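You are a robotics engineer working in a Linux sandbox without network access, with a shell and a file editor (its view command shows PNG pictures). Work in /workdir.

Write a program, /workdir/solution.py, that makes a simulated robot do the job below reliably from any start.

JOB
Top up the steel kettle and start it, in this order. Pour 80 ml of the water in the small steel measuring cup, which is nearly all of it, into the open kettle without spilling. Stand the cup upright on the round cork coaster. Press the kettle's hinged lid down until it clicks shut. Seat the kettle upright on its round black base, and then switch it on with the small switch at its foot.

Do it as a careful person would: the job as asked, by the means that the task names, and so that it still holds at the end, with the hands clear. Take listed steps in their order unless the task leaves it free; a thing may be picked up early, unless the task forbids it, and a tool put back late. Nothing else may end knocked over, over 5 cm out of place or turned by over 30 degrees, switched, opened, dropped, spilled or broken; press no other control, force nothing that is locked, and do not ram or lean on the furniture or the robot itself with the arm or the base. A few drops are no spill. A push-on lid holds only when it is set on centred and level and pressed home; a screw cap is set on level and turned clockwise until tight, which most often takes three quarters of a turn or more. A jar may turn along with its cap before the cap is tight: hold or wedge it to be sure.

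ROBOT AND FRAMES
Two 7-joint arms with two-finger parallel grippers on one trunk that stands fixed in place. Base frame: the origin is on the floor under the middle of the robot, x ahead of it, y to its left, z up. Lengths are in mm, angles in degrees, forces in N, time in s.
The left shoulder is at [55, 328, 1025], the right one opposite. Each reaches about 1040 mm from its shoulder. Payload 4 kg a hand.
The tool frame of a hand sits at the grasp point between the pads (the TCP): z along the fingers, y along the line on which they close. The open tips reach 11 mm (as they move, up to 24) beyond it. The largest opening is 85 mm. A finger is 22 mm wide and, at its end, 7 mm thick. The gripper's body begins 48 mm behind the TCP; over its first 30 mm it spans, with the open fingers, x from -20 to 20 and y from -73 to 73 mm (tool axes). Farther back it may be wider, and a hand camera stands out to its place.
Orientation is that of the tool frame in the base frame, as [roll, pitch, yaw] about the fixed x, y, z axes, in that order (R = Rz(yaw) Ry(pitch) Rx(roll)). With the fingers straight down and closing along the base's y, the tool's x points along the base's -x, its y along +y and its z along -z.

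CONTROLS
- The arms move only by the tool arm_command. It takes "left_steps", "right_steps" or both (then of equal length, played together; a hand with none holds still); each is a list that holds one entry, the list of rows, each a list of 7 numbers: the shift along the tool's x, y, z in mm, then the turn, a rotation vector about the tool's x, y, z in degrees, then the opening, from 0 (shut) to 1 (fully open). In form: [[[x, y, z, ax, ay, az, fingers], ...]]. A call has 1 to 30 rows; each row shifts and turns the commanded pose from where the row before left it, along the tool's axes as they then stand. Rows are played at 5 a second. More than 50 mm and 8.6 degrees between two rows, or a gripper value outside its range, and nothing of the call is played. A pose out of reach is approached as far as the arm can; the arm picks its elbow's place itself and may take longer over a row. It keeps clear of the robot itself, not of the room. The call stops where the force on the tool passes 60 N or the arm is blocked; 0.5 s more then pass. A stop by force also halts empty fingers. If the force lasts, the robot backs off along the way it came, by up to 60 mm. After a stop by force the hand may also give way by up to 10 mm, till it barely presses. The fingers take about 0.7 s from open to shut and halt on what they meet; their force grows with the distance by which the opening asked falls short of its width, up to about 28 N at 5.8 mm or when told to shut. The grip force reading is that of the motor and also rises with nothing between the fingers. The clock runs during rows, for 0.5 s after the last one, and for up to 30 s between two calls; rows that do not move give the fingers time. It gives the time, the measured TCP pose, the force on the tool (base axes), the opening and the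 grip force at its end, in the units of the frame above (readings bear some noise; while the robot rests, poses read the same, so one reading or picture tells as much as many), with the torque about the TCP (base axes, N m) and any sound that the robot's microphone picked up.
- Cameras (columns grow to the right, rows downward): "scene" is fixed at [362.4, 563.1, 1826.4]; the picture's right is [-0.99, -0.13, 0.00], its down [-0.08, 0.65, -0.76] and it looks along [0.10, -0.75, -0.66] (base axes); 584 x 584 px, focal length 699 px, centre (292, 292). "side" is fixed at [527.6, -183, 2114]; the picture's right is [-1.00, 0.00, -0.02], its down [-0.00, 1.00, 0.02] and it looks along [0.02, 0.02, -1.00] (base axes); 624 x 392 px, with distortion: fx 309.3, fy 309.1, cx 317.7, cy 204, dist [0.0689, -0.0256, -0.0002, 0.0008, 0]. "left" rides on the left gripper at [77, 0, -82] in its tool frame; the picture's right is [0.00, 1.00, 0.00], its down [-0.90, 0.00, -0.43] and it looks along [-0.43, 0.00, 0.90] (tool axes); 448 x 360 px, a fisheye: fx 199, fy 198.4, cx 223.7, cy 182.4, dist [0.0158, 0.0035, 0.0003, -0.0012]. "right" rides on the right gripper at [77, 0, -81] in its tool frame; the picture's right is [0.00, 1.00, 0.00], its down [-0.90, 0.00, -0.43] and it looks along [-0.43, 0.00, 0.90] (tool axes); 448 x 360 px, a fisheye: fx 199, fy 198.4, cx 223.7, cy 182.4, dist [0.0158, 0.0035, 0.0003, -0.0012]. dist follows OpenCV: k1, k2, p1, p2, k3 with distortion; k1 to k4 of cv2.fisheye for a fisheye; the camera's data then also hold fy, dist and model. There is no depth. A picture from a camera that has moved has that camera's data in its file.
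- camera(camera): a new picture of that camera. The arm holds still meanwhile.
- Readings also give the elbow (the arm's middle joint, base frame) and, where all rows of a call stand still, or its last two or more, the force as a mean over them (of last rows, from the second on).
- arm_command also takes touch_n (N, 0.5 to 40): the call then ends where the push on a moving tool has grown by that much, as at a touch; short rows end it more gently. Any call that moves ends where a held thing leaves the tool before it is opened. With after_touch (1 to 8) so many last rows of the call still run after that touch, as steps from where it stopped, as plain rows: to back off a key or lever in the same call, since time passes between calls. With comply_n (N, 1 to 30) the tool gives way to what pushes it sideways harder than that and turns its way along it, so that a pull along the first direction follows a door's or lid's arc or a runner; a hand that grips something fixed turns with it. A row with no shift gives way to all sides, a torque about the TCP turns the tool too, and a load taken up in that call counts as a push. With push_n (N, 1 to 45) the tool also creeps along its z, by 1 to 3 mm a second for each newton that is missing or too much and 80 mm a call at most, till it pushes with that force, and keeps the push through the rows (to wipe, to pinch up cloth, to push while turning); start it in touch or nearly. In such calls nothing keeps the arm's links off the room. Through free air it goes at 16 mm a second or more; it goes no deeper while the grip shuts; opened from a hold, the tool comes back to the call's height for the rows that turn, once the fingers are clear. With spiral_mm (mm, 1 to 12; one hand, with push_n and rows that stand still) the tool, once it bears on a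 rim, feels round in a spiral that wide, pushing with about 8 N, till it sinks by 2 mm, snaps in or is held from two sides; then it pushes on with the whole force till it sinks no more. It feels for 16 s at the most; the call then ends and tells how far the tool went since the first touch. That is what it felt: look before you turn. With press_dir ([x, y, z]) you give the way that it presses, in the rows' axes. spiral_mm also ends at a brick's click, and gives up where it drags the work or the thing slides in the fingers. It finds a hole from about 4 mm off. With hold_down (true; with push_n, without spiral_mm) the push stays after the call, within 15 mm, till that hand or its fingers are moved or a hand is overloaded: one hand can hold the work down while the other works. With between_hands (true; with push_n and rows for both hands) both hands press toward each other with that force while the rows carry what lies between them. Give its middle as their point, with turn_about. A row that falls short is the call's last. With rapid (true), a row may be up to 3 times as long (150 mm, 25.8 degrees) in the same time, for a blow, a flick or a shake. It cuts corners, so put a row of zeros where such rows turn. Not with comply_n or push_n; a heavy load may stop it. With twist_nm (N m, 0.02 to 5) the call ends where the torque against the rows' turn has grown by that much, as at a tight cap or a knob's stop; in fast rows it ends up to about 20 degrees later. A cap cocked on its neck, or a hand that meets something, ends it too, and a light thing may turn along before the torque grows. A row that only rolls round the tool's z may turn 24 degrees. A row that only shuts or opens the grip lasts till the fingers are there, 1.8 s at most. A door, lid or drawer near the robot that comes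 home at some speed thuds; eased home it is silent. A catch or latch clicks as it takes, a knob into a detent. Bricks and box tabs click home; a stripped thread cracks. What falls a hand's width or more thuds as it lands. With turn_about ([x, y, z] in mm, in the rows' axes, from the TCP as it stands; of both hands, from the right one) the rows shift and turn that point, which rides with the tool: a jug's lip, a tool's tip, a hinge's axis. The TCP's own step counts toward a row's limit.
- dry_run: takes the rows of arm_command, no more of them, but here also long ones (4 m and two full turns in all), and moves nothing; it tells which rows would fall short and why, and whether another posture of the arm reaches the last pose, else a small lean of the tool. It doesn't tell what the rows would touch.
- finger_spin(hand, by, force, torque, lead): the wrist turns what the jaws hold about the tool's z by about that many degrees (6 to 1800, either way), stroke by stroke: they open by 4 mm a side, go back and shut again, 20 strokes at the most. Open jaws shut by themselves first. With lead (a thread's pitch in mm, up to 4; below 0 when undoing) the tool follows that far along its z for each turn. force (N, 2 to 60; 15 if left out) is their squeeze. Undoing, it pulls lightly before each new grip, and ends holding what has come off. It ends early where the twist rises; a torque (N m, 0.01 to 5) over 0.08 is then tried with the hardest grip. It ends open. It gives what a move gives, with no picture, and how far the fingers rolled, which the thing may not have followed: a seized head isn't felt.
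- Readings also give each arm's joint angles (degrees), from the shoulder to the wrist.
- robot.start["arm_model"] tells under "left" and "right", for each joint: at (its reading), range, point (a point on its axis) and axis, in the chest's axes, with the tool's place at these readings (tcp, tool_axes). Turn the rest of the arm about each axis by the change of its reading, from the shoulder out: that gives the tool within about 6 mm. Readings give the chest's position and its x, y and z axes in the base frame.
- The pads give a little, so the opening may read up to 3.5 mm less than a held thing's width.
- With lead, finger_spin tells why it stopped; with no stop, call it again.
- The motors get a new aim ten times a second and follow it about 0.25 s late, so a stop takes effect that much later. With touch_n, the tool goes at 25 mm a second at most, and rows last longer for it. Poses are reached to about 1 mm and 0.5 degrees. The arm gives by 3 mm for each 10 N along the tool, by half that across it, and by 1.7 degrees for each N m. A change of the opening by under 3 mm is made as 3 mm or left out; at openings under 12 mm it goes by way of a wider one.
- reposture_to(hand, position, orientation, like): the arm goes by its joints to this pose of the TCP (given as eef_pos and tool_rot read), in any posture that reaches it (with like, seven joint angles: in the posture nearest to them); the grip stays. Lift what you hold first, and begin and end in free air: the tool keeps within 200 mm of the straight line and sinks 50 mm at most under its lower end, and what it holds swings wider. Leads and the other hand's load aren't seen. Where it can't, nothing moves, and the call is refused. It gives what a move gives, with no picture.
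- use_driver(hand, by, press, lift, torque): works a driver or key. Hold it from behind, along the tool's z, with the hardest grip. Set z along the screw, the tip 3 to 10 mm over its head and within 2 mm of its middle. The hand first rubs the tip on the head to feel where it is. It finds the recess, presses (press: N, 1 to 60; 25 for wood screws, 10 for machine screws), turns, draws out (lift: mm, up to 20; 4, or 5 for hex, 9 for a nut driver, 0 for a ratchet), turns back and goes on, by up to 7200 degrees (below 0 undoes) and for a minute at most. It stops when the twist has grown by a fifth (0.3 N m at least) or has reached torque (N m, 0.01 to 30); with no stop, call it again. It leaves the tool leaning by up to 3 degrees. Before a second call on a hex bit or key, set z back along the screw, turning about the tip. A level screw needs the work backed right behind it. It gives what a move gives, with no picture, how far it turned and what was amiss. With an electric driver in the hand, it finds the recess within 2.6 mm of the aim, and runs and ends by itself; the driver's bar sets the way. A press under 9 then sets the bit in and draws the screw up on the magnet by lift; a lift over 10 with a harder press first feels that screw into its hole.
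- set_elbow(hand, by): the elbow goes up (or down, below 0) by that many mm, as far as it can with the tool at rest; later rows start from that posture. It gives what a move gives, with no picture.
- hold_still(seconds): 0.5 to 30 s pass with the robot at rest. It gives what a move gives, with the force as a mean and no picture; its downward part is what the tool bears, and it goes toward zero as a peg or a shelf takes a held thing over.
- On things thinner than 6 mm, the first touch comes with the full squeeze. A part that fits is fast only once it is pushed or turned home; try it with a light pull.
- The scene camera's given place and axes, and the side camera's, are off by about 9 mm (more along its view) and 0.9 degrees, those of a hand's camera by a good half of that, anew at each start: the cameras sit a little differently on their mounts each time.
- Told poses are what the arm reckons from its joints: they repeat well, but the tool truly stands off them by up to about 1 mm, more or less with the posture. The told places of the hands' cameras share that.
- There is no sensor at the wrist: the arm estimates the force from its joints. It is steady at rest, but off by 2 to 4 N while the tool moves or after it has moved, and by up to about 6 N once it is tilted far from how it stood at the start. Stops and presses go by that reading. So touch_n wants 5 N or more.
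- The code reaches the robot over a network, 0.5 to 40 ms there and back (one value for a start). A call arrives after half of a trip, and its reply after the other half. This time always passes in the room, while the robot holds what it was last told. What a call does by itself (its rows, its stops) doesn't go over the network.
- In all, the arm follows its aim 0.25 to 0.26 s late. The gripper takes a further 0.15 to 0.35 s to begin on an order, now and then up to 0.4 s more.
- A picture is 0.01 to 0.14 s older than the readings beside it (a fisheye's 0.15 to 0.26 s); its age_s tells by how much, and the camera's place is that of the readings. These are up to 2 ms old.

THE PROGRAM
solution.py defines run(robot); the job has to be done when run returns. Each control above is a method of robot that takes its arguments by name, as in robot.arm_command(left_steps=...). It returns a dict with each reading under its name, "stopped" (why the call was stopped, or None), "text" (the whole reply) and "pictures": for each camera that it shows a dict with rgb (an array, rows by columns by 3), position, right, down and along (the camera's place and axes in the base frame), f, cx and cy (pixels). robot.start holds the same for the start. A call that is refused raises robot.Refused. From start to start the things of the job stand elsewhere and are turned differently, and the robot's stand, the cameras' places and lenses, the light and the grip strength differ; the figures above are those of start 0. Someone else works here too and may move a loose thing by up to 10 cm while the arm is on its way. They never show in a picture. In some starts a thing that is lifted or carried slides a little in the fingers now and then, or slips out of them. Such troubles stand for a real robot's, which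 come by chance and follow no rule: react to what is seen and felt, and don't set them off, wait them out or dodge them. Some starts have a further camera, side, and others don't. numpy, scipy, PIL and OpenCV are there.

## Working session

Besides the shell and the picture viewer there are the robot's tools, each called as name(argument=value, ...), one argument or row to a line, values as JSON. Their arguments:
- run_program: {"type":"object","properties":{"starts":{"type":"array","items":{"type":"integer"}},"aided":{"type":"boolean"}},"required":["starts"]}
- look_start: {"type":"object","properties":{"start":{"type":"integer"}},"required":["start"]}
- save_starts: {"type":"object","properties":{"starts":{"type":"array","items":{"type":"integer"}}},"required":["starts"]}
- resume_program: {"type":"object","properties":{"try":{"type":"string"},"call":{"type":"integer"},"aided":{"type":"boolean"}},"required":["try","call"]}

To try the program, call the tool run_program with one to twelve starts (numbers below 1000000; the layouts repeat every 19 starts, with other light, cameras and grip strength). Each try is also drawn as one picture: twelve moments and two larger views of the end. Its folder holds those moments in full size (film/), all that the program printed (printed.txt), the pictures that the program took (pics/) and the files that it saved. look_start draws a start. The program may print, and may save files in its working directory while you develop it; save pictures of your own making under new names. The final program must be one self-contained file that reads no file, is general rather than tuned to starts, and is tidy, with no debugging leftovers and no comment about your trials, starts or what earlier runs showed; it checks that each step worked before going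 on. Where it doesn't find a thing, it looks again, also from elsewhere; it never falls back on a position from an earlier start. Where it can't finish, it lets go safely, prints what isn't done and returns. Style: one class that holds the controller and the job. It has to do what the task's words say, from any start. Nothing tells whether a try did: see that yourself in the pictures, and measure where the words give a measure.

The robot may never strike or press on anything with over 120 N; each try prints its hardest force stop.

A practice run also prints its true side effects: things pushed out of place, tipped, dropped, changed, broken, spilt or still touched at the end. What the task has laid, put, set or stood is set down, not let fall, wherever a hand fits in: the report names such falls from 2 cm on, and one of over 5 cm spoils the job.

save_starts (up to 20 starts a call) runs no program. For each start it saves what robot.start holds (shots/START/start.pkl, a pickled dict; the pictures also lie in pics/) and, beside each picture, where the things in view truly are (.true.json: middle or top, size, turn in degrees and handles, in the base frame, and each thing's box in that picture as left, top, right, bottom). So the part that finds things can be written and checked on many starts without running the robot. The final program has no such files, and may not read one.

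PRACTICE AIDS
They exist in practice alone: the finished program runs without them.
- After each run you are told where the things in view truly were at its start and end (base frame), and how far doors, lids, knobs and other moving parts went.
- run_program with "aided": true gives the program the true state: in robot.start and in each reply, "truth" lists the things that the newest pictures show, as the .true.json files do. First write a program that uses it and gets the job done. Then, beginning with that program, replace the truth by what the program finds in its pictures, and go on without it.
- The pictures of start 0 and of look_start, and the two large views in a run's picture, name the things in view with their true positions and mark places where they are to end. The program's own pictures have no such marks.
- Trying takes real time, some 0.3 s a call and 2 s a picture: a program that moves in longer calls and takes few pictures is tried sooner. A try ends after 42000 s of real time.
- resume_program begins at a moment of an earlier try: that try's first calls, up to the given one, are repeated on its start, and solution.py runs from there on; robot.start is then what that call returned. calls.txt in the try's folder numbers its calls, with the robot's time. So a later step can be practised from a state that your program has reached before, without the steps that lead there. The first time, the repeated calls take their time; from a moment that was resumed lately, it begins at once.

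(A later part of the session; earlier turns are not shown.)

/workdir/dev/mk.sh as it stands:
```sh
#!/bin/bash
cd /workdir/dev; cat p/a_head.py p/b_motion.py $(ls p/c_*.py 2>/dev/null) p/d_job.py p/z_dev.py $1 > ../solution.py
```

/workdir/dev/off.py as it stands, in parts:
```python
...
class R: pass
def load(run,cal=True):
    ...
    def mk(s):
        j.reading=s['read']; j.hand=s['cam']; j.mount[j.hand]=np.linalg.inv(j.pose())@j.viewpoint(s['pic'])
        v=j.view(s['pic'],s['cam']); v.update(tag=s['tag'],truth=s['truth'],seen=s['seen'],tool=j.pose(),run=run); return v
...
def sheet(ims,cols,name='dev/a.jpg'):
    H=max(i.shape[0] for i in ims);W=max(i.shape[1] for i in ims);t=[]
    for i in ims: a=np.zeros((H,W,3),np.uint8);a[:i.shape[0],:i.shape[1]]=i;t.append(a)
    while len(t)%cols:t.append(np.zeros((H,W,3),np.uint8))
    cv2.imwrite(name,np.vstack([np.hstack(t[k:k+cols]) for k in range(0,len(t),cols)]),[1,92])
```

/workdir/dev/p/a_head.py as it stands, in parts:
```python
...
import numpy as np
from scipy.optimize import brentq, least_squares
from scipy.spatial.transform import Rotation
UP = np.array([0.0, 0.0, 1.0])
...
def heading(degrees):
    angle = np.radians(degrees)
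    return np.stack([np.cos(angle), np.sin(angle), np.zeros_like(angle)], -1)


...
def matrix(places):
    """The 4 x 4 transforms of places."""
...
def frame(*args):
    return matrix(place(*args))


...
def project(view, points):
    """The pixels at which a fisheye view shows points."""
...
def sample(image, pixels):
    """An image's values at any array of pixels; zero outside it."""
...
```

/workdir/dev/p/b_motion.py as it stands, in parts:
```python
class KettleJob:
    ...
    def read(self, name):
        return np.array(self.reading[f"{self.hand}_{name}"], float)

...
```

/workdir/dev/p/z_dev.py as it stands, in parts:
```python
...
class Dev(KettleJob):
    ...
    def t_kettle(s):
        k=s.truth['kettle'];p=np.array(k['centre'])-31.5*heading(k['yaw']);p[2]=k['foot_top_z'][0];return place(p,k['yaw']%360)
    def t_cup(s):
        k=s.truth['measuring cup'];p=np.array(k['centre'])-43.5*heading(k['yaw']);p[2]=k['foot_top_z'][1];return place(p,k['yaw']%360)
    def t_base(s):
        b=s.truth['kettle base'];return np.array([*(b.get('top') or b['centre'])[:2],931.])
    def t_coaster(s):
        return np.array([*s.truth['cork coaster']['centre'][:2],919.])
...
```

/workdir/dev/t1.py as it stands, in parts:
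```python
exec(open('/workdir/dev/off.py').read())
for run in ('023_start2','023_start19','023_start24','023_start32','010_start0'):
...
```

```bash
cd /workdir; cat dev/p/c_1camera.py dev/p/d_job.py
```

```text
    # ---------------------------------------------------------------- cameras

    @staticmethod
    def viewpoint(picture):
        result = np.eye(4)
        result[:3] = np.column_stack([picture[key] for key in ("right", "down", "along", "position")])
        return result

    def look(self, hand=None):
        hand = hand or self.hand
        return self.view(self.call("camera", camera=hand)["pictures"][hand], hand)

    def view(self, picture, hand):
        """A picture with its camera's true pose and the pixels that neither lens rim nor fingers hide."""
        view = dict(picture, hand=hand, told=self.viewpoint(picture), edges={})
        view["pose"] = view["told"] @ self.correction[hand]
        rows, columns = np.indices(picture["rgb"].shape[:2])
        free = np.uint8(np.hypot(columns - view["cx"], rows - view["cy"]) < 1.08 * view["f"])
        wide = self.reading[hand + "_grip_width"] / 2
        tip = 12 + 13 * np.sqrt(max(0.0, 1 - (wide / 44) ** 2))
        within = dict(view, pose=self.mount[hand] @ self.correction[hand])
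        for side in (-1, 1):
            for box in (((-12, wide - 1, tip - 40), (12, wide + 9, tip + 1)),
                        ((-15, wide + 1, tip - 62), (15, wide + 30, tip - 36)),
                        ((-21, 0, -60), (21, wide + 14, -42 + (tip - 12) / 2))):
                corners = np.stack(np.meshgrid(*np.linspace(*box, 3).T), -1).reshape(-1, 3) * [1, side, 1]
                cv2.fillConvexPoly(free, cv2.convexHull(np.int32(project(within, corners))), 0)
        view["free"] = cv2.erode(free, np.ones((5, 5)), borderValue=0)
        return view

    def calibrate(self, views):
        """Finds how the camera really sits on its mount: the counter's grain must agree in all views."""
        grid = np.stack(np.meshgrid(np.arange(280, 1000, 2.0), np.arange(-800, 800, 2.0), self.COUNTER), -1)[:, :, 0]
        plans, pairs = [], []
        for view in views:
            pixels = project(view, grid)
            grey = sample(cv2.cvtColor(view["rgb"], cv2.COLOR_RGB2GRAY).astype(np.float32), pixels)
            grain = cv2.GaussianBlur(grey, None, 1) - cv2.GaussianBlur(grey, None, 5)
            grain /= np.sqrt(cv2.GaussianBlur(grain ** 2, None, 8) + 4)
            plans.append((view, np.uint8(np.clip(128 + 45 * grain, 0, 255)),
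                          cv2.erode(sample(view["free"], pixels), np.ones((19, 19)))))
        for (one, first, free), (other, second, also) in combinations(plans, 2):
            spots = cv2.goodFeaturesToTrack(first, 700, 0.03, 7, mask=free & also)
            if spots is None:
                continue
            found, kept, misfit = cv2.calcOpticalFlowPyrLK(first, second, spots, None, winSize=(19, 19), maxLevel=2)
            good = ((kept > 0) & (misfit < 18))[:, 0] & (np.abs(found - spots).max((1, 2)) < 16)
            pairs.append([(view["told"], apply(np.linalg.inv(view["pose"]), sample(grid, where[good])[:, 0]))
                          for view, where in ((one, spots), (other, found)) if good.any()])

        def correction(change):
            result = frame(change[:3])
            result[:3, :3] = Rotation.from_rotvec(change[3:] / 6, degrees=True).as_matrix()
            return result

        def on_counter(pose, rays):
            rays = rays @ pose[:3, :3].T
            return pose[:2, 3] + rays[:, :2] * (self.COUNTER - pose[2, 3]) / rays[:, 2:]

        def mismatch(change):
            turned = correction(change)
            ends = [[on_counter(told @ turned, rays) for told, rays in pair] for pair in pairs if pair]
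            return np.concatenate([(one - other).ravel() for one, other in ends] + [change / 6])

        change = np.zeros(6)
        for scale in (5.0, 1.0):
            change = least_squares(mismatch, change, loss="cauchy", f_scale=scale).x
        self.cal_debug = (change.round(1), len(mismatch(change)) // 2, np.median(np.abs(mismatch(change))).round(2), (np.abs(mismatch(change)) < 1.5).mean().round(2))
        self.correction[views[0]["hand"]] = correction(change)
        for view in views:
            view["pose"] = view["told"] @ correction(change)

    # ---------------------------------------------------------------- surroundings

    def furnish(self, base):
        """Keep-out zones: the counter, what stands along it, and the wall cabinets."""
        x, y, top, far = base[0], base[1], self.COUNTER, 2000.0
        self.block("counter", (x - 430, -far, 0), (far, far, top))
        self.block("left appliances", (x - 135, y + 92, 0), (far, far, top + 170))
        self.block("right appliances", (x - 90, -far, 0), (far, y - 125, top + 200))
        self.block("far left", (x - 370, y + 800, 0), (far, far, top + 90))
        self.block("corner", (-far, -far, 0), (far, y - 315, top + 375))
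        self.block("wall cabinets", (x - 190, -far, top + 630), (far, far, 3000))
        self.block("mast", (-200, -110, 0), (110, 110, 3000))

    def enter_kettle(self, kettle, lid_open):
        within = matrix(kettle)
        self.block("kettle foot", (-78, -78, 0), (78, 78, 90), within, True)
        self.block("kettle", (-69, -69, 0), (69, 69, 196), within, True)
        self.block("kettle handle", (60, -12, 25), (139, 12, 192), within)
        hinge = within @ frame((62, 0, 199), 0, 82 * lid_open, 0)
        self.block("kettle lid", (-118, -60, -8), (2, 60, 20), hinge, True)

    def enter_cup(self, cup):
        self.block("cup", (-39, -39, -52), (39, 39, 0), matrix(cup), True)
        self.block("cup handle", (39, -9, -4), (126, 9, 0), matrix(cup))

    def forget(self, *names):
        for name in names:
            self.solids.pop(name, None)

    def unfold(self):
        """Takes the hand up and back from the counter, then to rest."""
        self.shift(130 * UP)
        self.shift((300 - self.read("eef_pos")[0]) * heading(0))
        self.reposture(self.REST)

    def look_from(self, point, distance, tilt=(0, 15), toward=(120, 240), roll=(-70, 70)):
        """Brings the hand's camera to a distance from a point, looking at it."""
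        grip = frame(distance * UP, -90) @ DOWN @ np.linalg.inv(self.mount[self.hand])
        _, posture = self.plan(lambda *angles: ([place(point, *angles)], grip, 0), [roll, tilt, toward])
        self.travel(posture)

    # ---------------------------------------------------------------- the cup

    CUP_POINTS = np.array([[*(27 * heading(a)[:2]), z] for a in range(0, 360, 45) for z in (-12, -40)]
                          + [[x, 0, -2] for x in (95, 115)])

    def cup_grip(self, lean, radius, camera=180):
        return frame(np.multiply.outer(radius, heading(0)) - 2 * UP, camera, lean, 0) @ DOWN

    def turn_cup(self, cup):
        """Turns the cup where it stands, so that its handle points to the left hand."""
        self.use("right")
        self.fingers(45)

        def route(azimuth, way, camera, lean):
            azimuth = cup[3] + wrap(azimuth - cup[3])
            azimuth = azimuth - 360 * np.sign(azimuth - cup[3]) * (way > 0.8)
            above = cup[:3] + 75 * UP
            return ([place(above, cup[3]), cup, place(cup[:3], azimuth), place(above, azimuth)],
                    self.cup_grip(lean, 66, 180 * np.round(camera)), (lean / 30) ** 2 + ((azimuth % 360 - 95) / 60) ** 2)

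        choices, posture = self.plan(route, [(75, 125), (0, 1), (0, 1), (-15, 15)], ("counter",), self.CUP_POINTS, "cup")
        (above, down, turned, clear), grip, _ = route(*choices)
        self.enter_cup(cup)
        self.travel(posture)
        self.snap("turn hover")
        self.follow([above, down], grip, touch_n=12)
        print("turn grip", self.fingers(0))
        self.follow([down, down + place(2 * UP), turned + place(2 * UP), turned], grip, turning=25)
        self.fingers(45)
        self.snap("turned")
        self.follow([turned, clear], grip)

    def tipped(self, kettle, azimuth, toward, aside, tilt):
        """The cup's place when it is tipped by tilt with its lip over the kettle's opening."""
        lean = np.radians(tilt)
        lip = kettle[:3] - 14 * heading(toward) - np.multiply.outer(aside, heading(kettle[3]))
        lip = lip + UP * (196 + 18 + 60 * max(np.cos(lean), 0.2))
        return place(lip - 39 * (np.cos(lean) * heading(toward) - np.sin(lean) * UP), azimuth, tilt, toward)

    POUR_RANGES = [(50, 170), (70, 130), (5, 20), (20, 140)]

    def pouring_way(self, cup, kettle, azimuth, lip, aside, side):
        """From where the cup is, up beside the kettle, level to over its opening, and tipping."""
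        toward = azimuth + lip
        tipping = [self.tipped(kettle, azimuth, toward, aside, tilt) for tilt in (0, 40, 85)]
        beside = kettle[:3] + 150 * heading(side)
        beside[..., 2] = tipping[0][..., 2]
        above = cup[:3] + UP * max(0.0, self.COUNTER + 110 - cup[2])
        return [place(cup[:3], cup[3], 0, toward), place(above, cup[3], 0, toward),
                place(beside, azimuth, 0, toward)] + tipping

    def take_cup(self, cup, kettle):
        self.use("left")
        self.fingers(45)

        def route(lean, *pour):
            way = self.pouring_way(cup, kettle, *pour)
            return [way[1]] + way, self.cup_grip(lean, 72), ((lean - 58) / 30) ** 2

        (lean, *_), posture = self.plan(route, [(40, 64)] + self.POUR_RANGES, ("counter",), self.CUP_POINTS, "cup")
        grip = self.cup_grip(lean, 72)
        self.enter_cup(cup)
        self.travel(posture)
        self.forget("cup", "cup handle")
        self.snap("cup hover")
        self.follow([cup + place(58 * UP), cup], grip, touch_n=12)
        self.snap("cup open")
        print("cup grip", self.fingers(0))
        self.snap("cup grip")
        self.follow([cup, cup + place(15 * UP)], grip, 40)
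        self.call("hold_still", seconds=1.5)
        self.snap("cup lifted"); self.cuphand(grip)
        return grip

    def held(self, grip):
        """The place of a thing that the tool holds about upright."""
        pose = self.pose() @ np.linalg.inv(grip)
        return place(pose[:3, 3], bearing(pose[:3, 0]) % 360)

    def pour(self, grip, kettle, last):
        cup = self.held(grip)
        choices, _ = self.plan(lambda *pour: (self.pouring_way(cup, kettle, *pour), grip, 0), self.POUR_RANGES,
                               ("counter",), self.CUP_POINTS, from_here=True)
        way = self.pouring_way(cup, kettle, *choices)
        azimuth, lip, aside, _ = choices

        def tip(start, end, turning):
            tilts = np.linspace(start, end, int(abs(end - start) / 8) + 2)
            self.follow([self.tipped(kettle, azimuth, azimuth + lip, aside, t) for t in tilts], grip, turning=turning)

        self.follow(way[:3], grip, 80, 20)
        self.snap("beside"); self.cuphand(grip); self.snap("watch", "right")
        self.follow(way[2:4], grip, 80, 20)
        self.snap("over")
        tip(0, 25, 15)
        tip(25, last, 6)
        tip(last, last, 6)
        self.call("hold_still", seconds=4)
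        self.snap("poured"); self.cuphand(grip)
        tip(last, 0, 20)
        self.follow([way[3], way[2]], grip, 80, 20)
        self.call("hold_still", seconds=1)
        self.snap("after"); self.cuphand(grip)

    def put_cup(self, grip, coaster):
        cup = self.held(grip)

        def route(azimuth):
            down = place(coaster + 52 * UP, azimuth)
            clear = down + place(55 * UP)
            return [cup, down + place(90 * UP), down, clear], grip, 0

        choices, _ = self.plan(route, [(30, 200)], ("counter",), self.CUP_POINTS, from_here=True)
        (start, above, down, clear), _, _ = route(*choices)
        aside = above + place(110 * heading(above[3] - 90))
        self.follow([start, aside], grip)
        self.snap("by coaster")
        self.follow([aside, above], grip)
        self.snap("over coaster")
        self.follow([above, down + place(8 * UP)], grip, 60)
        self.follow([down + place(8 * UP), down - place(0.5 * UP)], grip, 10, touch_n=6)
        self.snap("on coaster")
        self.fingers(45)
        self.follow([down, clear], grip, 60)
        self.snap("left on coaster")

    # ---------------------------------------------------------------- the kettle

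    TIP = frame(24 * UP) @ DOWN  # the tool's pose when its shut fingertips are at a place

    def press(self, force):
        """Presses straight down with growing force until something clicks."""
        for limit in force:
            self.shift(-30 * UP, 8, touch_n=limit)
            if "click" in self.reading["text"]:
                return True
        return False

    def shut_lid(self, kettle):
        self.use("right")
        self.fingers(0)

        def route(roll, lean, upright, side):
            toward = kettle[3] + side
            spots = [(115, 335, lean), (100, 297, lean), (12, 292, lean), (0, 275, upright), (-13, 240, upright)]
            way = [place(kettle[:3] + r * heading(kettle[3]) + z * UP, toward + 180 + roll, tilt, toward)
                   for r, z, tilt in spots]
            return way, self.TIP, (upright / 30) ** 2 + (side / 60) ** 2

        choices, posture = self.plan(route, [(-20, 20), (35, 55), (5, 35), (-45, 45)], ("kettle lid",))
        way = route(*choices)[0]
        self.travel(posture)
        self.snap("lid hover")
        self.follow(way[:2], self.TIP, 80)
        self.follow(way[1:3], self.TIP, 40)
        self.follow(way[2:], self.TIP, 80)
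        self.snap("over knob")
        print("lid click", self.press((20, 32, 40)))
        self.snap("lid pressed")
        self.shift(60 * UP)
        self.snap("lid shut")
        self.enter_kettle(kettle, 0)

    KETTLE_POINTS = np.array([[*(r * heading(a)[:2]), z] for a in range(0, 360, 30) for r, z in ((66, 12), (52, 184))]
                             + [[*(113 * heading(-60)[:2]), 24], [127, 0, 70], [122, 0, 155]])

    GZ, GA, GW, GD = 116, 52, 43, 0

    def kettle_grip(self, skew, rise):
        """From the side across the handle: one finger in its loop, the other outside and lower down."""
        return (frame((125, 0, self.GZ), skew) @ frame(0 * UP, 0, rise, 90)
                @ frame(0 * UP, self.GA, 90, -90) @ frame(-self.GD * UP) @ DOWN)

    def turn_kettle(self, kettle):
        """Turns the kettle where it stands, so that its handle points to the right."""
        self.fingers(55)

        def route(azimuth, lean):
            above = kettle[:3] + 70 * UP
            return ([place(above, kettle[3]), kettle, place(kettle[:3], azimuth), place(above, azimuth)],
                    frame((98, 0, 182), 180, lean, 0) @ DOWN, ((azimuth - 292) / 20) ** 2)

        choices, posture = self.plan(route, [(285, 300), (5, 40)], ("counter",), self.KETTLE_POINTS, "kettle")
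        (above, down, turned, clear), grip, _ = route(*choices)
        self.enter_kettle(kettle, 0)
        self.travel(posture)
        self.snap("kturn hover")
        self.follow([above, down], grip, touch_n=12)
        print("turn grip", self.fingers(0))
        self.follow([down, turned], grip, turning=20)
        self.fingers(55)
        self.follow([turned, clear], grip)
        self.snap("kturned")

    def carrying_way(self, kettle, base, azimuth, early, high, ahead):
        """Up from where the kettle is, turning on the way to before the base, then over it and down."""
        top = base + np.multiply.outer(high, UP)
        front = np.multiply.outer(ahead, heading(180))
        lifted = top * UP + kettle[:3] * (1 - UP)
        return [kettle, place(lifted, kettle[3]), place(top + front, kettle[3] + (azimuth - kettle[3]) * early),
                place(top + front * 0.6, azimuth), place(base + 35 * UP, azimuth), place(base, azimuth)]

    def seat_kettle(self, kettle, base):
        self.use("right")
        self.fingers(80)

        def route(skew, rise, azimuth, *carry):
            grip = self.kettle_grip(skew, rise)
            back = place(-55 * (matrix(kettle) @ grip)[..., :3, 2])
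            return ([kettle + back + place(130 * UP), kettle + back] + self.carrying_way(kettle, base, azimuth, *carry),
                    grip, (skew / 30) ** 2 + (rise / 40) ** 2 + ((azimuth - 222) / 20) ** 2 + (carry[1] / 400) ** 2)

        choices, posture = self.plan(route, [(0, 8), (5, 20), (208, 232), (0, 1), (45, 180), (80, 200)],
                                     ("counter",), self.KETTLE_POINTS, ("kettle", "cup"))
        (above, before, *way), grip, _ = route(*choices)
        self.travel(posture)
        self.follow([above, before], grip)
        self.snap("kettle hover")
        self.follow([before, kettle], grip, 60)
        self.snap("kettle open")
        self.fingers(self.GW)
        
        any(self.follow([kettle + place(25 * UP)], grip, 15) for _ in range(3))
        self.snap("kettle lifted"); self.inhand(grip)
        if self.truth['kettle']['tilt'] > 5 or self.truth['kettle']['foot_top_z'][0] < 930:
            self.snap('scene', 'scene')
            raise RuntimeError
        self.follow([kettle + place(25 * UP)] + way[1:4], grip, 70, 20)
        self.snap("kettle front"); self.snap("watch base", "left")
        self.follow(way[3:5], grip, 50, 20)
        self.snap("over base"); self.inhand(grip)
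        self.shift(-45 * UP, 10, touch_n=11)
        self.snap("on base")
        self.fingers(80)
        
        self.move(self.pose() @ frame(-55 * UP), 60)
        self.shift(130 * UP)
        self.snap("retreated")

    def switch_on(self, kettle):
        self.fingers(0)
        spot = kettle[:3] + 115 * heading(kettle[3] - 60) + 26 * UP

        def route(roll, lean, side):
            toward = kettle[3] - 60 + side
            away = 90 * (np.cos(np.radians(lean))[..., None] * UP + np.sin(np.radians(lean))[..., None] * heading(toward))
            way = [place(spot + offset, toward + 180 + roll, lean, toward) for offset in (away + 14 * UP, 14 * UP, -10 * UP)]
            return way, self.TIP, ((lean - 35) / 40) ** 2

        choices, posture = self.plan(route, [(-180, 180), (15, 55), (-30, 40)], ("counter",))
        way = route(*choices)[0]
        self.travel(posture)
        self.snap("switch hover")
        self.follow(way[:2], self.TIP, 60)
        self.snap("over switch")
        print("switch click", self.press((8, 16, 26)))
        self.snap("switch pressed")
        self.follow(way[1::-1], self.TIP, 60)
        self.snap("switched")
```

```bash
cd /workdir; cat dev/p/z_dev.py dev/e8.py dev/off.py dev/sh.py
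```

```text
import pickle, time
MODEL={'left': {'at': [-107.53, -17.41, -80.59, 89.83, -17.23, 92.9, -153.48], 'range': [[-175.0, 175.0], [-126.0, 126.0], [-175.0, 175.0], [2.0, 145.0], [-175.0, 175.0], [-117.0, 117.0], [-175.0, 175.0]], 'point': [[60.0, 330.0, -128.4], [54.9, 328.4, 0.0], [67.8, 266.4, 200.7], [89.5, 201.0, 399.6], [278.6, 288.4, 408.5], [373.4, 335.4, 414.0], [373.7, 335.2, 246.5]], 'axis': [[0.0, 0.0, -1.0], [-0.9535, -0.3013, 0.0], [0.0901, -0.2853, 0.9542], [-0.4395, 0.8484, 0.2951], [0.894, 0.4452, 0.0517], [-0.4457, 0.8952, -0.0008], [0.0014, -0.0002, -1.0]], 'slides': [False, False, False, False, False, False, False], 'tcp': [373.9, 335.2, 104.5], 'tool_axes': [[-1.0, 0.0009, -0.0014], [0.0009, 1.0, -0.0002], [0.0014, -0.0002, -1.0]]}, 'right': {'at': [80.68, -7.42, 74.21, 92.9, 7.11, 89.12, 173.21], 'range': [[-175.0, 175.0], [-126.0, 126.0], [-175.0, 175.0], [2.0, 145.0], [-175.0, 175.0], [-117.0, 117.0], [-175.0, 175.0]], 'point': [[60.0, -330.0, -128.4], [65.3, -330.9, 0.0], [67.2, -358.7, 208.6], [62.1, -379.3, 418.0], [268.3, -348.6, 415.7], [373.5, -336.1, 414.1], [373.5, -335.8, 246.6]], 'axis': [[0.0, 0.0, 1.0], [-0.9868, 0.1619, 0.0], [0.0209, 0.1275, -0.9916], [-0.114, 0.9857, 0.1243], [-0.993, -0.1168, 0.0151], [-0.1168, 0.9932, 0.0006], [-0.0003, -0.0006, 1.0]], 'slides': [False, False, False, False, False, False, False], 'tcp': [373.6, -335.7, 104.6], 'tool_axes': [[-1.0, 0.0014, -0.0003], [0.0014, 1.0, 0.0006], [0.0003, 0.0006, -1.0]]}}
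class Dev(KettleJob):
    def __init__(s,robot):
        import os
        if 'right' not in robot.start.get('pictures',{}) or 'left' not in robot.start.get('pictures',{}):
            st=dict(robot.start); st['pictures']={h:robot.camera(camera=h)['pictures'][h] for h in ('left','right')}
            if 'arm_model' not in st: st['arm_model']=MODEL
            robot.start=st
        super().__init__(robot)
    def setup(s):
        s.truth={}; s.shots=[]; s.note(s.robot.start); s.verbose=True
    def note(s,rep):
        tr=rep.get('truth')
        if tr:
            if isinstance(tr,dict): tr=tr.get('things',[])
            for t in tr: s.truth[t['name']]=t
    def call(s,control,**kw):
        r=super().call(control,**kw); s.note(r)
        if r.get('stopped') and 'changed by as much' not in r['stopped']: print('  STOP',control,r['stopped'])
        for l in r['text'].split('\n'):
            if ('heard' in l and 'click' not in l) or 'reach' in l: print('  ',l)
        return r
    def debug(s,spread,cost,ch,q,touched,load,without):
        if spread<0.03 and s.verbose:
            g=s.gaps(q,touched,load,without)
            lim=np.array(s.robot.start['arm_model'][s.hand]['range']); sp=np.minimum(q-lim[:,0],lim[:,1]-q).min(1)[0]
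            print('  plan cost %.2f'%cost,ch.round(0),'q0',q[0,0].round(),'spare',sp.min().round(),sp.argmin()+1,{k:round(float(v[0])) for k,v in g.items() if v[0]<35})
    def snap(s,tag='',cam=None):
        cam=cam or s.hand
        pic=s.call('camera',camera=cam)['pictures'][cam]
        tr=s.reading.get('truth') or []
        if isinstance(tr,dict): tr=tr.get('things',[])
        s.shots.append(dict(tag=tag,cam=cam,pic=pic,truth=dict(s.truth),seen=[t['name'] for t in tr],read={k:v for k,v in s.reading.items() if k not in('pictures','truth')}))
        return pic
    def dump(s): pickle.dump(s.shots,open('shots.pkl','wb'))
    def show(s,tag=''):
        l=s.reading;h=s.hand
        print(tag,'t',l['time_s'],'pos',l[h+'_eef_pos'],'F',l[h+'_wrist_force'],'T',l[h+'_ft_torque'],'w',l[h+'_grip_width'],'q',l[h+'_joint angles'])
    def tr(s,*names):
        for n in names:
            t=s.truth.get(n)
            if t: print('    T',n,{k:t[k] for k in t if k in ('centre','yaw','tilt','foot_top_z','now','top')})
    def t_kettle(s):
        k=s.truth['kettle'];p=np.array(k['centre'])-31.5*heading(k['yaw']);p[2]=k['foot_top_z'][0];return place(p,k['yaw']%360)
    def t_cup(s):
        k=s.truth['measuring cup'];p=np.array(k['centre'])-43.5*heading(k['yaw']);p[2]=k['foot_top_z'][1];return place(p,k['yaw']%360)
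    def t_base(s):
        b=s.truth['kettle base'];return np.array([*(b.get('top') or b['centre'])[:2],931.])
    def t_coaster(s):
        return np.array([*s.truth['cork coaster']['centre'][:2],919.])
    def cuphand(s,grip):
        k=s.truth['measuring cup']; T=s.pose()@np.linalg.inv(grip); Ti=np.linalg.inv(T)
        print(' cup',s.shots[-1]['tag'],(apply(Ti,np.array([k['centre']]))[0]-(43.5,0,-26)).round(1),'tilt',k['tilt'],'ff',s.read('finger_force'))
    def inhand(s,grip):
        k=s.truth['kettle']; T=s.pose()@np.linalg.inv(grip); Ti=np.linalg.inv(T)
        print('    in hand',s.shots[-1]['tag'],'centre',(apply(Ti,np.array([k['centre']]))[0]-(31.5,0,98)).round(1),'dyaw',round(float(wrap(k['yaw']-bearing(T[:3,0]))),1),'tilt',k['tilt'],'foot',k['foot_top_z'][0],'w',s.read('grip_width'),'ff',s.read('finger_force'),'handtilt',round(np.degrees(np.arccos(min(1,T[2,2]))),1))
DUMP=True; LAST=76
def run(robot):
    d=Dev(robot); d.verbose=False
    try:
        for d.hand in ('left','right'): d.unfold()
        for h in ('left','right'):
            d.use(h)
            for i,q in enumerate(d.SURVEY):
                if i: d.swing(q)
                d.snap('survey')
        B=d.t_base(); dial=d.truth['blender base dial']['centre']; d.furnish(np.array(dial)+(124,-184,0)); K=d.t_kettle(); C=d.t_cup(); d.enter_kettle(K,1); d.enter_cup(C)
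        d.look_from(K[:3]+196*UP,280); d.snap('kettle top'); K=d.t_kettle(); d.enter_kettle(K,1)
        if abs(wrap(C[3]-115))>70:
            d.look_from(C[:3],200,roll=(-120,120)); d.snap('cup top'); C=d.t_cup(); d.turn_cup(C); C=d.t_cup(); d.enter_cup(C)
        d.use('left'); d.look_from(C[:3],150,roll=(-120,120)); d.snap('cup close'); C=d.t_cup(); d.enter_cup(C)
        grip=d.take_cup(C,K)
        if not DUMP: d.pour(grip,K,LAST)
        c=d.held(grip); up=np.array([B[0]-230,-110,1060.]); t=c[3]+90
        d.follow([c,place(c[:3]+60*UP,c[3],0,t),place(up,c[3],0,t),place(up,c[3],105,t)],grip,80,20); d.call('hold_still',seconds=3); d.follow([place(up,c[3],105,t),place(up,c[3],0,t)],grip); d.snap('empty'); d.cuphand(grip)
        d.put_cup(grip,d.t_coaster()); d.enter_cup(d.t_cup())
        d.use('right'); K=d.t_kettle(); d.look_from(K[:3]+196*UP,280,(12,25),(K[3]-30,K[3]+30)); d.snap('kettle top2'); K=d.t_kettle(); d.enter_kettle(K,1)
        d.shut_lid(K); d.fingers(85)
        d.look_from(K[:3]+196*UP,250,(15,28),(K[3]-30,K[3]+30)); d.snap('kettle shut'); K=d.t_kettle(); d.enter_kettle(K,0)
        d.turn_kettle(K); K=d.t_kettle(); d.enter_kettle(K,0); d.fingers(85)
        B=d.t_base(); d.look_from(B,330,tilt=(10,25)); d.snap('base'); B=d.t_base()
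        d.look_from(K[:3]+196*UP,250,(15,28),(K[3]-60,K[3]+10)); d.snap('kettle turned'); K=d.t_kettle(); d.enter_kettle(K,0)
        d.seat_kettle(K,B); K=d.t_kettle(); d.enter_kettle(K,0); print('seat',(K[:3]-d.t_base()).round(1))
        d.look_from(K[:3]+100*UP,330,tilt=(30,45),toward=(160,200)); d.snap('seated')
        d.switch_on(K)
        d.travel(d.REST); d.snap('end')
    finally: d.dump()
import sys,time,glob,pickle,os; sys.path.insert(0,'/workdir/dev')
from cam import start
os.chdir('/workdir')
exec(''.join(open(f).read() for f in ['dev/p/a_head.py','dev/p/b_motion.py']+sorted(glob.glob('dev/p/c_*.py'))+['dev/p/d_job.py','dev/p/z_dev.py']))
np.set_printoptions(suppress=True,linewidth=200)
class R: pass
def load(run,cal=True):
    S=pickle.load(open(glob.glob('runs/'+run+'*')[0]+'/shots.pkl','rb')); r=R(); r.start=start(0)[0]; j=Dev(r)
    def mk(s):
        j.reading=s['read']; j.hand=s['cam']; j.mount[j.hand]=np.linalg.inv(j.pose())@j.viewpoint(s['pic'])
        v=j.view(s['pic'],s['cam']); v.update(tag=s['tag'],truth=s['truth'],seen=s['seen'],tool=j.pose(),run=run); return v
    S=[s for s in S if s['cam'] in('left','right')]
    if cal:
        for h in ('left','right'):
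            vs=[mk(s) for s in S if s['tag']=='survey' and s['cam']==h]
            if len(vs)>2: j.calibrate(vs)
    return j,[mk(s) for s in S]
def sheet(ims,cols,name='dev/a.jpg'):
    H=max(i.shape[0] for i in ims);W=max(i.shape[1] for i in ims);t=[]
    for i in ims: a=np.zeros((H,W,3),np.uint8);a[:i.shape[0],:i.shape[1]]=i;t.append(a)
    while len(t)%cols:t.append(np.zeros((H,W,3),np.uint8))
    cv2.imwrite(name,np.vstack([np.hstack(t[k:k+cols]) for k in range(0,len(t),cols)]),[1,92])
import sys,pickle,cv2,numpy as np,glob
# usage: sh.py run cols scale tag[,crop x0 y0 x1 y1] ...
run=glob.glob('/workdir/runs/'+sys.argv[1]+'*')[0]; cols=int(sys.argv[2]); sc=float(sys.argv[3])
S=pickle.load(open(run+'/shots.pkl','rb')); ims=[]
for a in sys.argv[4:]:
    t,*c=a.split(','); 
    for s in ([S[int(t)]] if t.lstrip('-').isdigit() else [s for s in S if s['tag']==t]):
        im=s['pic']['rgb'][...,::-1]
        if c: x0,y0,x1,y1=map(int,c); im=im[y0:y1,x0:x1]
        im=cv2.resize(im,None,fx=sc,fy=sc,interpolation=cv2.INTER_CUBIC); cv2.putText(im,s['tag'],(3,14),0,0.5,(0,255,255),1); ims.append(im)
H=max(i.shape[0] for i in ims);W=max(i.shape[1] for i in ims);t=[]
for i in ims: a=np.zeros((H,W,3),np.uint8);a[:i.shape[0],:i.shape[1]]=i;t.append(a)
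while len(t)%cols:t.append(np.zeros((H,W,3),np.uint8))
cv2.imwrite('/workdir/dev/a.jpg',np.vstack([np.hstack(t[k:k+cols]) for k in range(0,len(t),cols)]),[1,93])
```

```bash
cd /workdir; python dev/sh.py 023_start19 3 1 survey; cp dev/a.jpg dev/b.jpg; python dev/sh.py 023_start19 3 1 'kettle top' 'cup close' 'cup hover' 'cup lifted' 'by coaster' 'over coaster' 'kettle top2' 'kettle shut' base
```

```text
(no output)
```

View /workdir/dev/b.jpg

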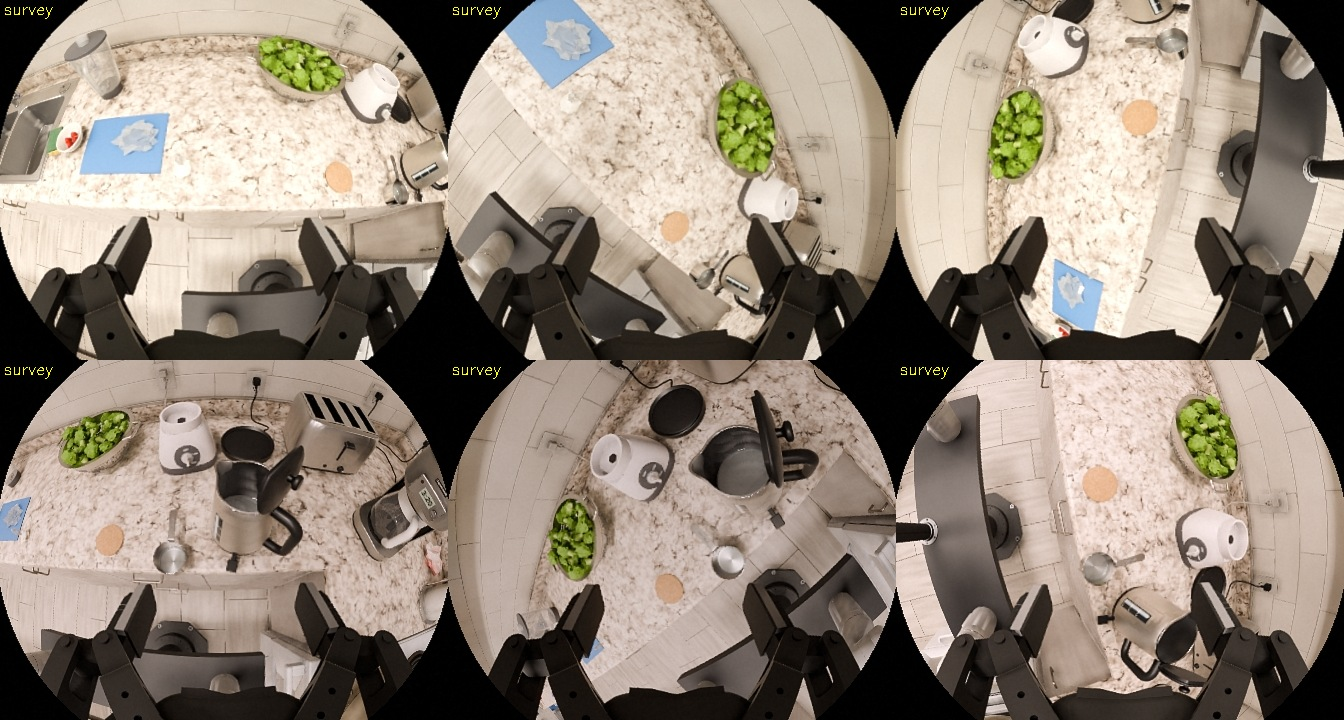

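View /workdir/dev/a.jpg

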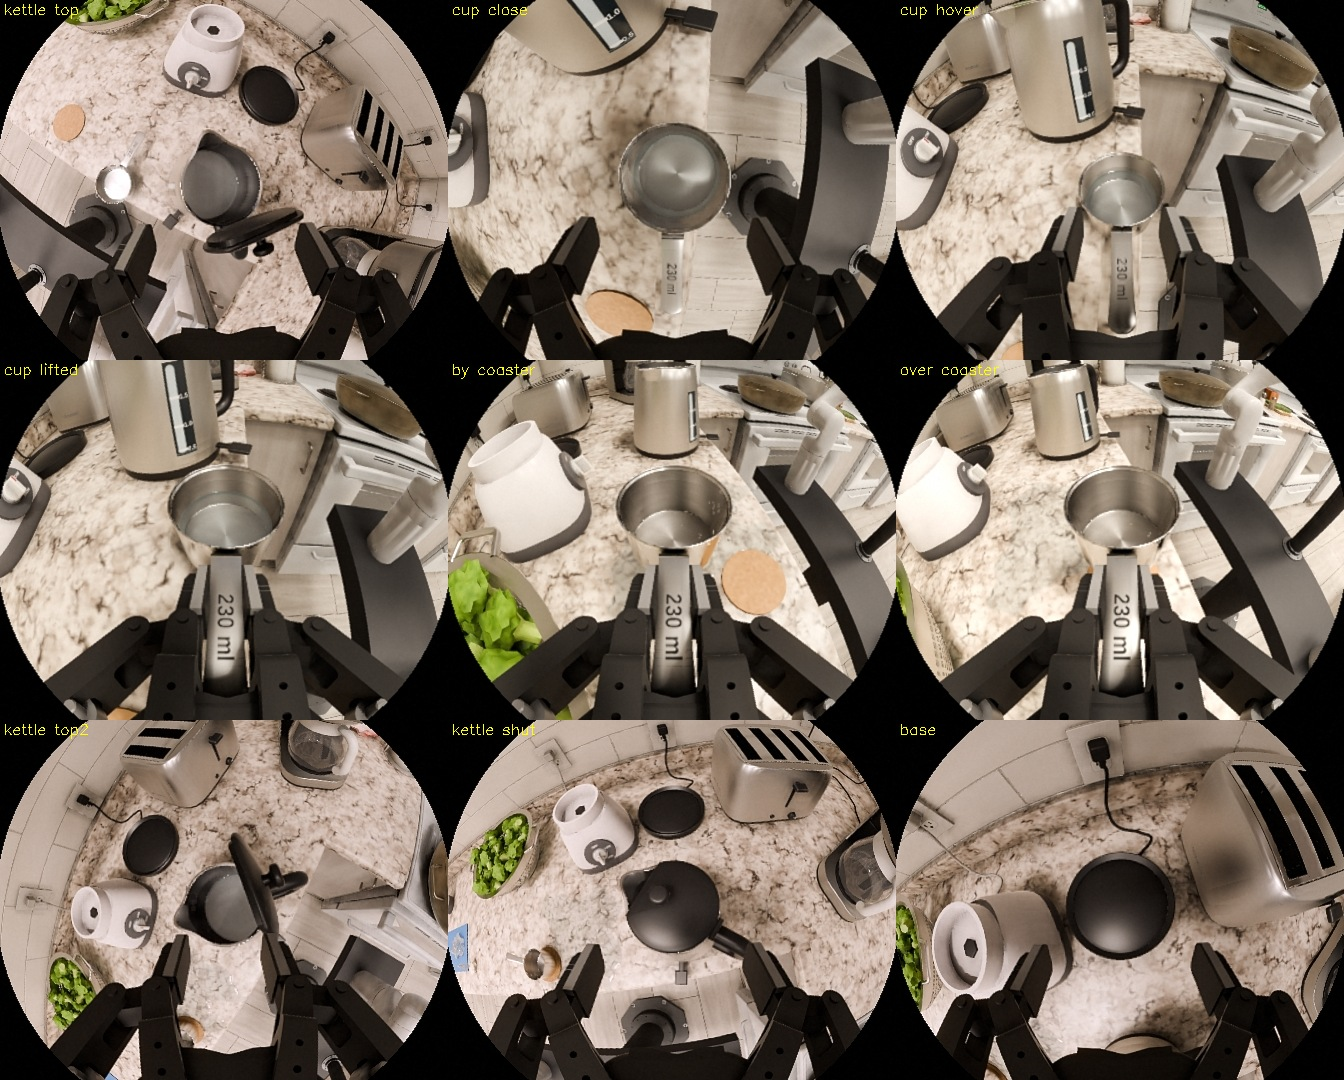

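```bash
cd /workdir; python dev/sh.py 023_start24 4 0.9 'cup top' 'turn hover' 'turned' 'left on coaster' 'lid hover' 'kturn hover' 'kettle turned' 'kettle hover' 'kettle lifted' 'kettle front' 'watch base' 'over base' 'retreated' seated 'switch hover' 'switched'
```

```text
(no output)
```

View /workdir/dev/a.jpg

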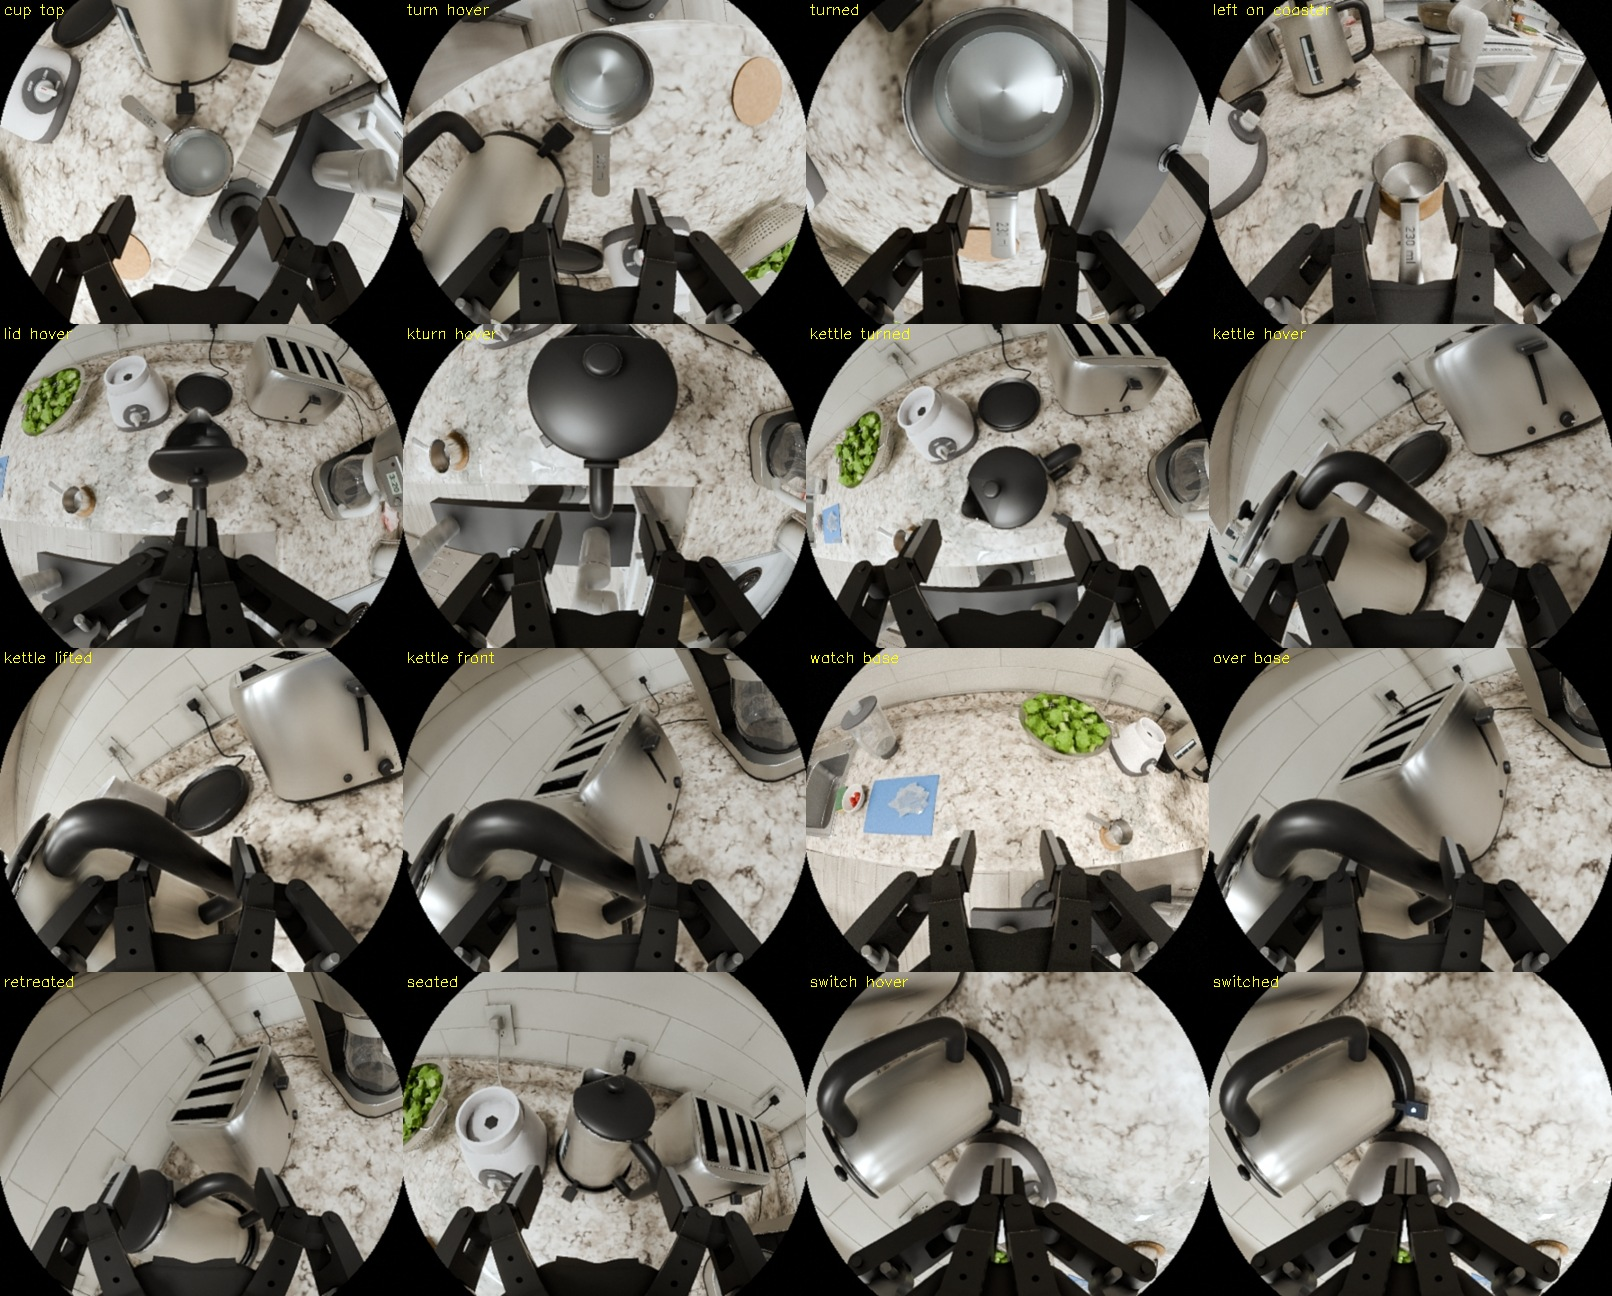

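```bash
cd /workdir; cat > dev/p/a_shapes.py <<'EOF'
def stroke(points, outward, thick=0.0, side=0, dark=True):
    """Samples along a thing's outline: point, tangent, outward way, thickness, side and darkness.

    With side 1 a sample shows only from outside, with -1 only from inside. A dark outline is
    darker within than without; any other may be either."""
    columns = [points, np.gradient(points, axis=0), outward, [thick], [side], [dark]]
    return np.hstack([np.broadcast_to(c, (len(points), np.shape(c)[-1])) for c in columns]).astype(np.float32)


def ring(radius, height, arc=(0, 360), step=10, **look):
    outward = heading(np.arange(arc[0] + step / 2, arc[1], step))
    return stroke(radius * outward + height * UP, outward, **look)


def bar(corners, thick, step=8):
    """Both flanks of a dark rod that runs through corners given as x and z."""
    reach = np.r_[0, np.cumsum(np.linalg.norm(np.diff(corners, axis=0), axis=1))]
    x, z = PchipInterpolator(reach, corners)(np.arange(0, reach[-1], step)).T
    points = np.column_stack([x, 0 * x, z])
    return np.vstack([stroke(way, 0 * UP, thick) for way in (points, points[::-1])])


def strip(start, end, half, height, step=6, **look):
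    """Both edges of a level strip along x."""
    along = np.multiply.outer(np.arange(start, end, step), heading(0)) + height * UP
    return np.vstack([stroke(along + half * heading(a), heading(a), **look) for a in (90, -90)])


def moved(transform, shape):
    turned = shape[:, :9].reshape(-1, 3, 3) @ transform[:3, :3].T + np.outer([1, 0, 0], transform[:3, 3])
    return np.hstack([turned.reshape(-1, 9), shape[:, 9:]]).astype(np.float32)


EOF
python - <<'EOF'
s=open('/workdir/dev/p/a_head.py').read()
s=s.replace("from scipy.optimize import","from scipy.interpolate import PchipInterpolator\nfrom scipy.optimize import")
open('/workdir/dev/p/a_head.py','w').write(s)
s=open('/workdir/dev/mk.sh').read().replace('p/a_head.py','p/a_head.py p/a_shapes.py'); open('/workdir/dev/mk.sh','w').write(s)
s=open('/workdir/dev/off.py').read().replace("'dev/p/a_head.py',","'dev/p/a_head.py','dev/p/a_shapes.py',"); open('/workdir/dev/off.py','w').write(s)
EOF
cat > dev/p/c_2outline.py <<'EOF'
    # ---------------------------------------------------------------- outlines

    def edges(self, view, blur, tint):
        """The way of a view's edges at each pixel: with their sign, without it, and whether it is free."""
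        if (blur, tint) not in view["edges"]:
            red, green, blue = cv2.split(view["rgb"].astype(np.float32))
            shade = 400 * (blue - red) / (red + green + blue + 60) if tint else (red + green + blue) / 3
            dy, dx = np.gradient(cv2.GaussianBlur(shade, None, 0.5 + blur / 4))
            slope = (dx + 1j * dy) / (np.hypot(dx, dy) + 9) * view["free"]
            field = np.dstack([slope.real, slope.imag, (slope ** 2).real, (slope ** 2).imag, view["free"]])
            view["edges"][blur, tint] = cv2.GaussianBlur(field.astype(np.float32), None, blur)
        return view["edges"][blur, tint]

    def trace(self, view, shape, poses):
        """Where a shape's outline lies in a view for each pose, its normals there, and what of it shows."""
        points, tangents, outward, (thick, side, _) = shape[:, :3], shape[:, 3:6], shape[:, 6:9], shape[:, 9:].T
        eyes = np.linalg.inv(poses) @ view["pose"]
        rays = points - np.float32(eyes[:, None, :3, 3])
        flank = np.cross(tangents, rays)
        flank *= (np.copysign(1, np.einsum("nmk,mk->nm", flank, outward) + 1e-6)
                  / np.sqrt(np.einsum("nmk,nmk->nm", flank, flank)))[..., None]
        rays += thick[:, None] * flank
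        turn, camera = np.float32(eyes[:, :3, :3]), dict(view, pose=np.eye(4))
        pixels = project(camera, rays @ turn)
        normals = (project(camera, (rays + flank) @ turn) - pixels) @ np.complex64([1, 1j])
        return pixels, normals / (np.abs(normals) + 1e-6), side * np.einsum("nmk,mk->nm", rays, outward) <= 0

    def match(self, views, shape, poses, blur=0.7, tint=False):
        """How well the views' edges follow a shape's outline, for each pose: about 0.5 at best, 0 by chance."""
        total, seen = 0, 0
        for view in views:
            pixels, normals, shows = self.trace(view, shape, poses)
            field = sample(self.edges(view, blur, tint), pixels)
            normals = np.where(shape[:, 11], normals, normals ** 2)
            field[..., :2] = np.where(shape[:, 11:], field[..., :2], field[..., 2:4])
            total += (shows * (field[..., 0] * normals.real + field[..., 1] * normals.imag)).sum(1)
            seen += (shows * field[..., 4]).sum(1)
        return total / (0.7 * seen + 0.3 * len(shape) * len(views))

    def fit(self, views, shape, poses, spread, tint=False, blurs=(3, 3, 1.5, 1.5, 1.5, 0.7, 0.7, 0.7)):
        """The best pose near the given ones, and its match. spread holds mm along and degrees about its axes."""
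        poses, spread = np.reshape(poses, (-1, 4, 4)), np.array(spread, float)
        for blur in blurs:
            noise = self.random.normal(0, 1, (max(300, 10 * len(poses)), 6)) * spread
            noise[:len(poses)] = 0
            change = frame(noise[:, :3])
            change[:, :3, :3] = Rotation.from_rotvec(noise[:, 3:], degrees=True).as_matrix()
            poses = np.resize(poses, change.shape) @ change
            scores = self.match(views, shape, poses, blur, tint)
            poses = poses[np.argsort(-scores)[:15]]
            spread *= 0.55
        return poses[0], scores.max()

EOF
cat > dev/shapes.py <<'EOF'
HANDLE=bar([(70,178),(95,180),(113,173),(122,155),(125,113),(127,70),(120,49),(84,36)],12)
def kettle_shape(open_):
    lid=moved(frame((62,0,199),0,82*open_,0)@frame((-62,0,0)),ring(56,3,(-140,140),thick=5))
    parts=[HANDLE,lid,ring(78,0,side=1,step=15),moved(frame(0*UP,-60),strip(98,125,11,24))]
    if open_: parts.append(ring(62,196,(30,150)));parts.append(ring(62,196,(210,330)))
    return np.vstack(parts)
CUP=np.vstack([ring(39,0,dark=False),strip(46,120,9,-2,dark=False)])
BASE=np.vstack([ring(88,23,side=-1),ring(89,0,side=1)])
COASTER=np.vstack([ring(48,5,side=-1),ring(48,0,side=1)])
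def tpose(j,v,what):
    j.truth=v['truth']
    if what=='kettle': return matrix(j.t_kettle())
    if what=='cup': return matrix(j.t_cup())
    if what=='base': return frame([*j.t_base()[:2],914])
    if what=='coaster': return frame([*j.t_coaster()[:2],914])
def draw(j,v,items,sc=2,crop=None):
    im=cv2.resize(v['rgb'][...,::-1],None,fx=sc,fy=sc,interpolation=cv2.INTER_CUBIC); allp=[]
    for shape,pose in items:
        p,n,s=j.trace(v,shape,pose[None]); 
        for a,b,c in zip(p[0],n[0],s[0]):
            if c:
                a=(a+0.5)*sc-0.5; allp.append(a); cv2.circle(im,tuple(np.int32(np.round(a*16))),20,(0,255,0),-1,cv2.LINE_AA,4)
    if crop:
        c=(np.min(allp,0)+np.max(allp,0))/2; x0,y0=np.int32(np.clip(c-crop/2,0,np.array(im.shape[1::-1])-crop)); im=im[y0:y0+crop,x0:x0+crop].copy()
    cv2.putText(im,v['tag'],(3,14),0,0.5,(0,255,255),1); return im
EOF
cat > dev/o1.py <<'EOF'
exec(open('/workdir/dev/off.py').read()); exec(open('/workdir/dev/shapes.py').read())
j,V=load('023_start24'); ims=[]
for t,o in (('kettle top',1),('kettle top2',1),('lid hover',1),('kettle shut',0),('kturn hover',0),('kettle turned',0),('kettle hover',0),('switch hover',0),('kettle lifted',0)):
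    v=[v for v in V if v['tag']==t][0]; ims.append(draw(j,v,[(kettle_shape(o),tpose(j,v,'kettle'))],3 if 'hover' not in t and 'lift' not in t else 2,520))
sheet(ims,3)
EOF
python dev/o1.py
```

```text
(no output)
```

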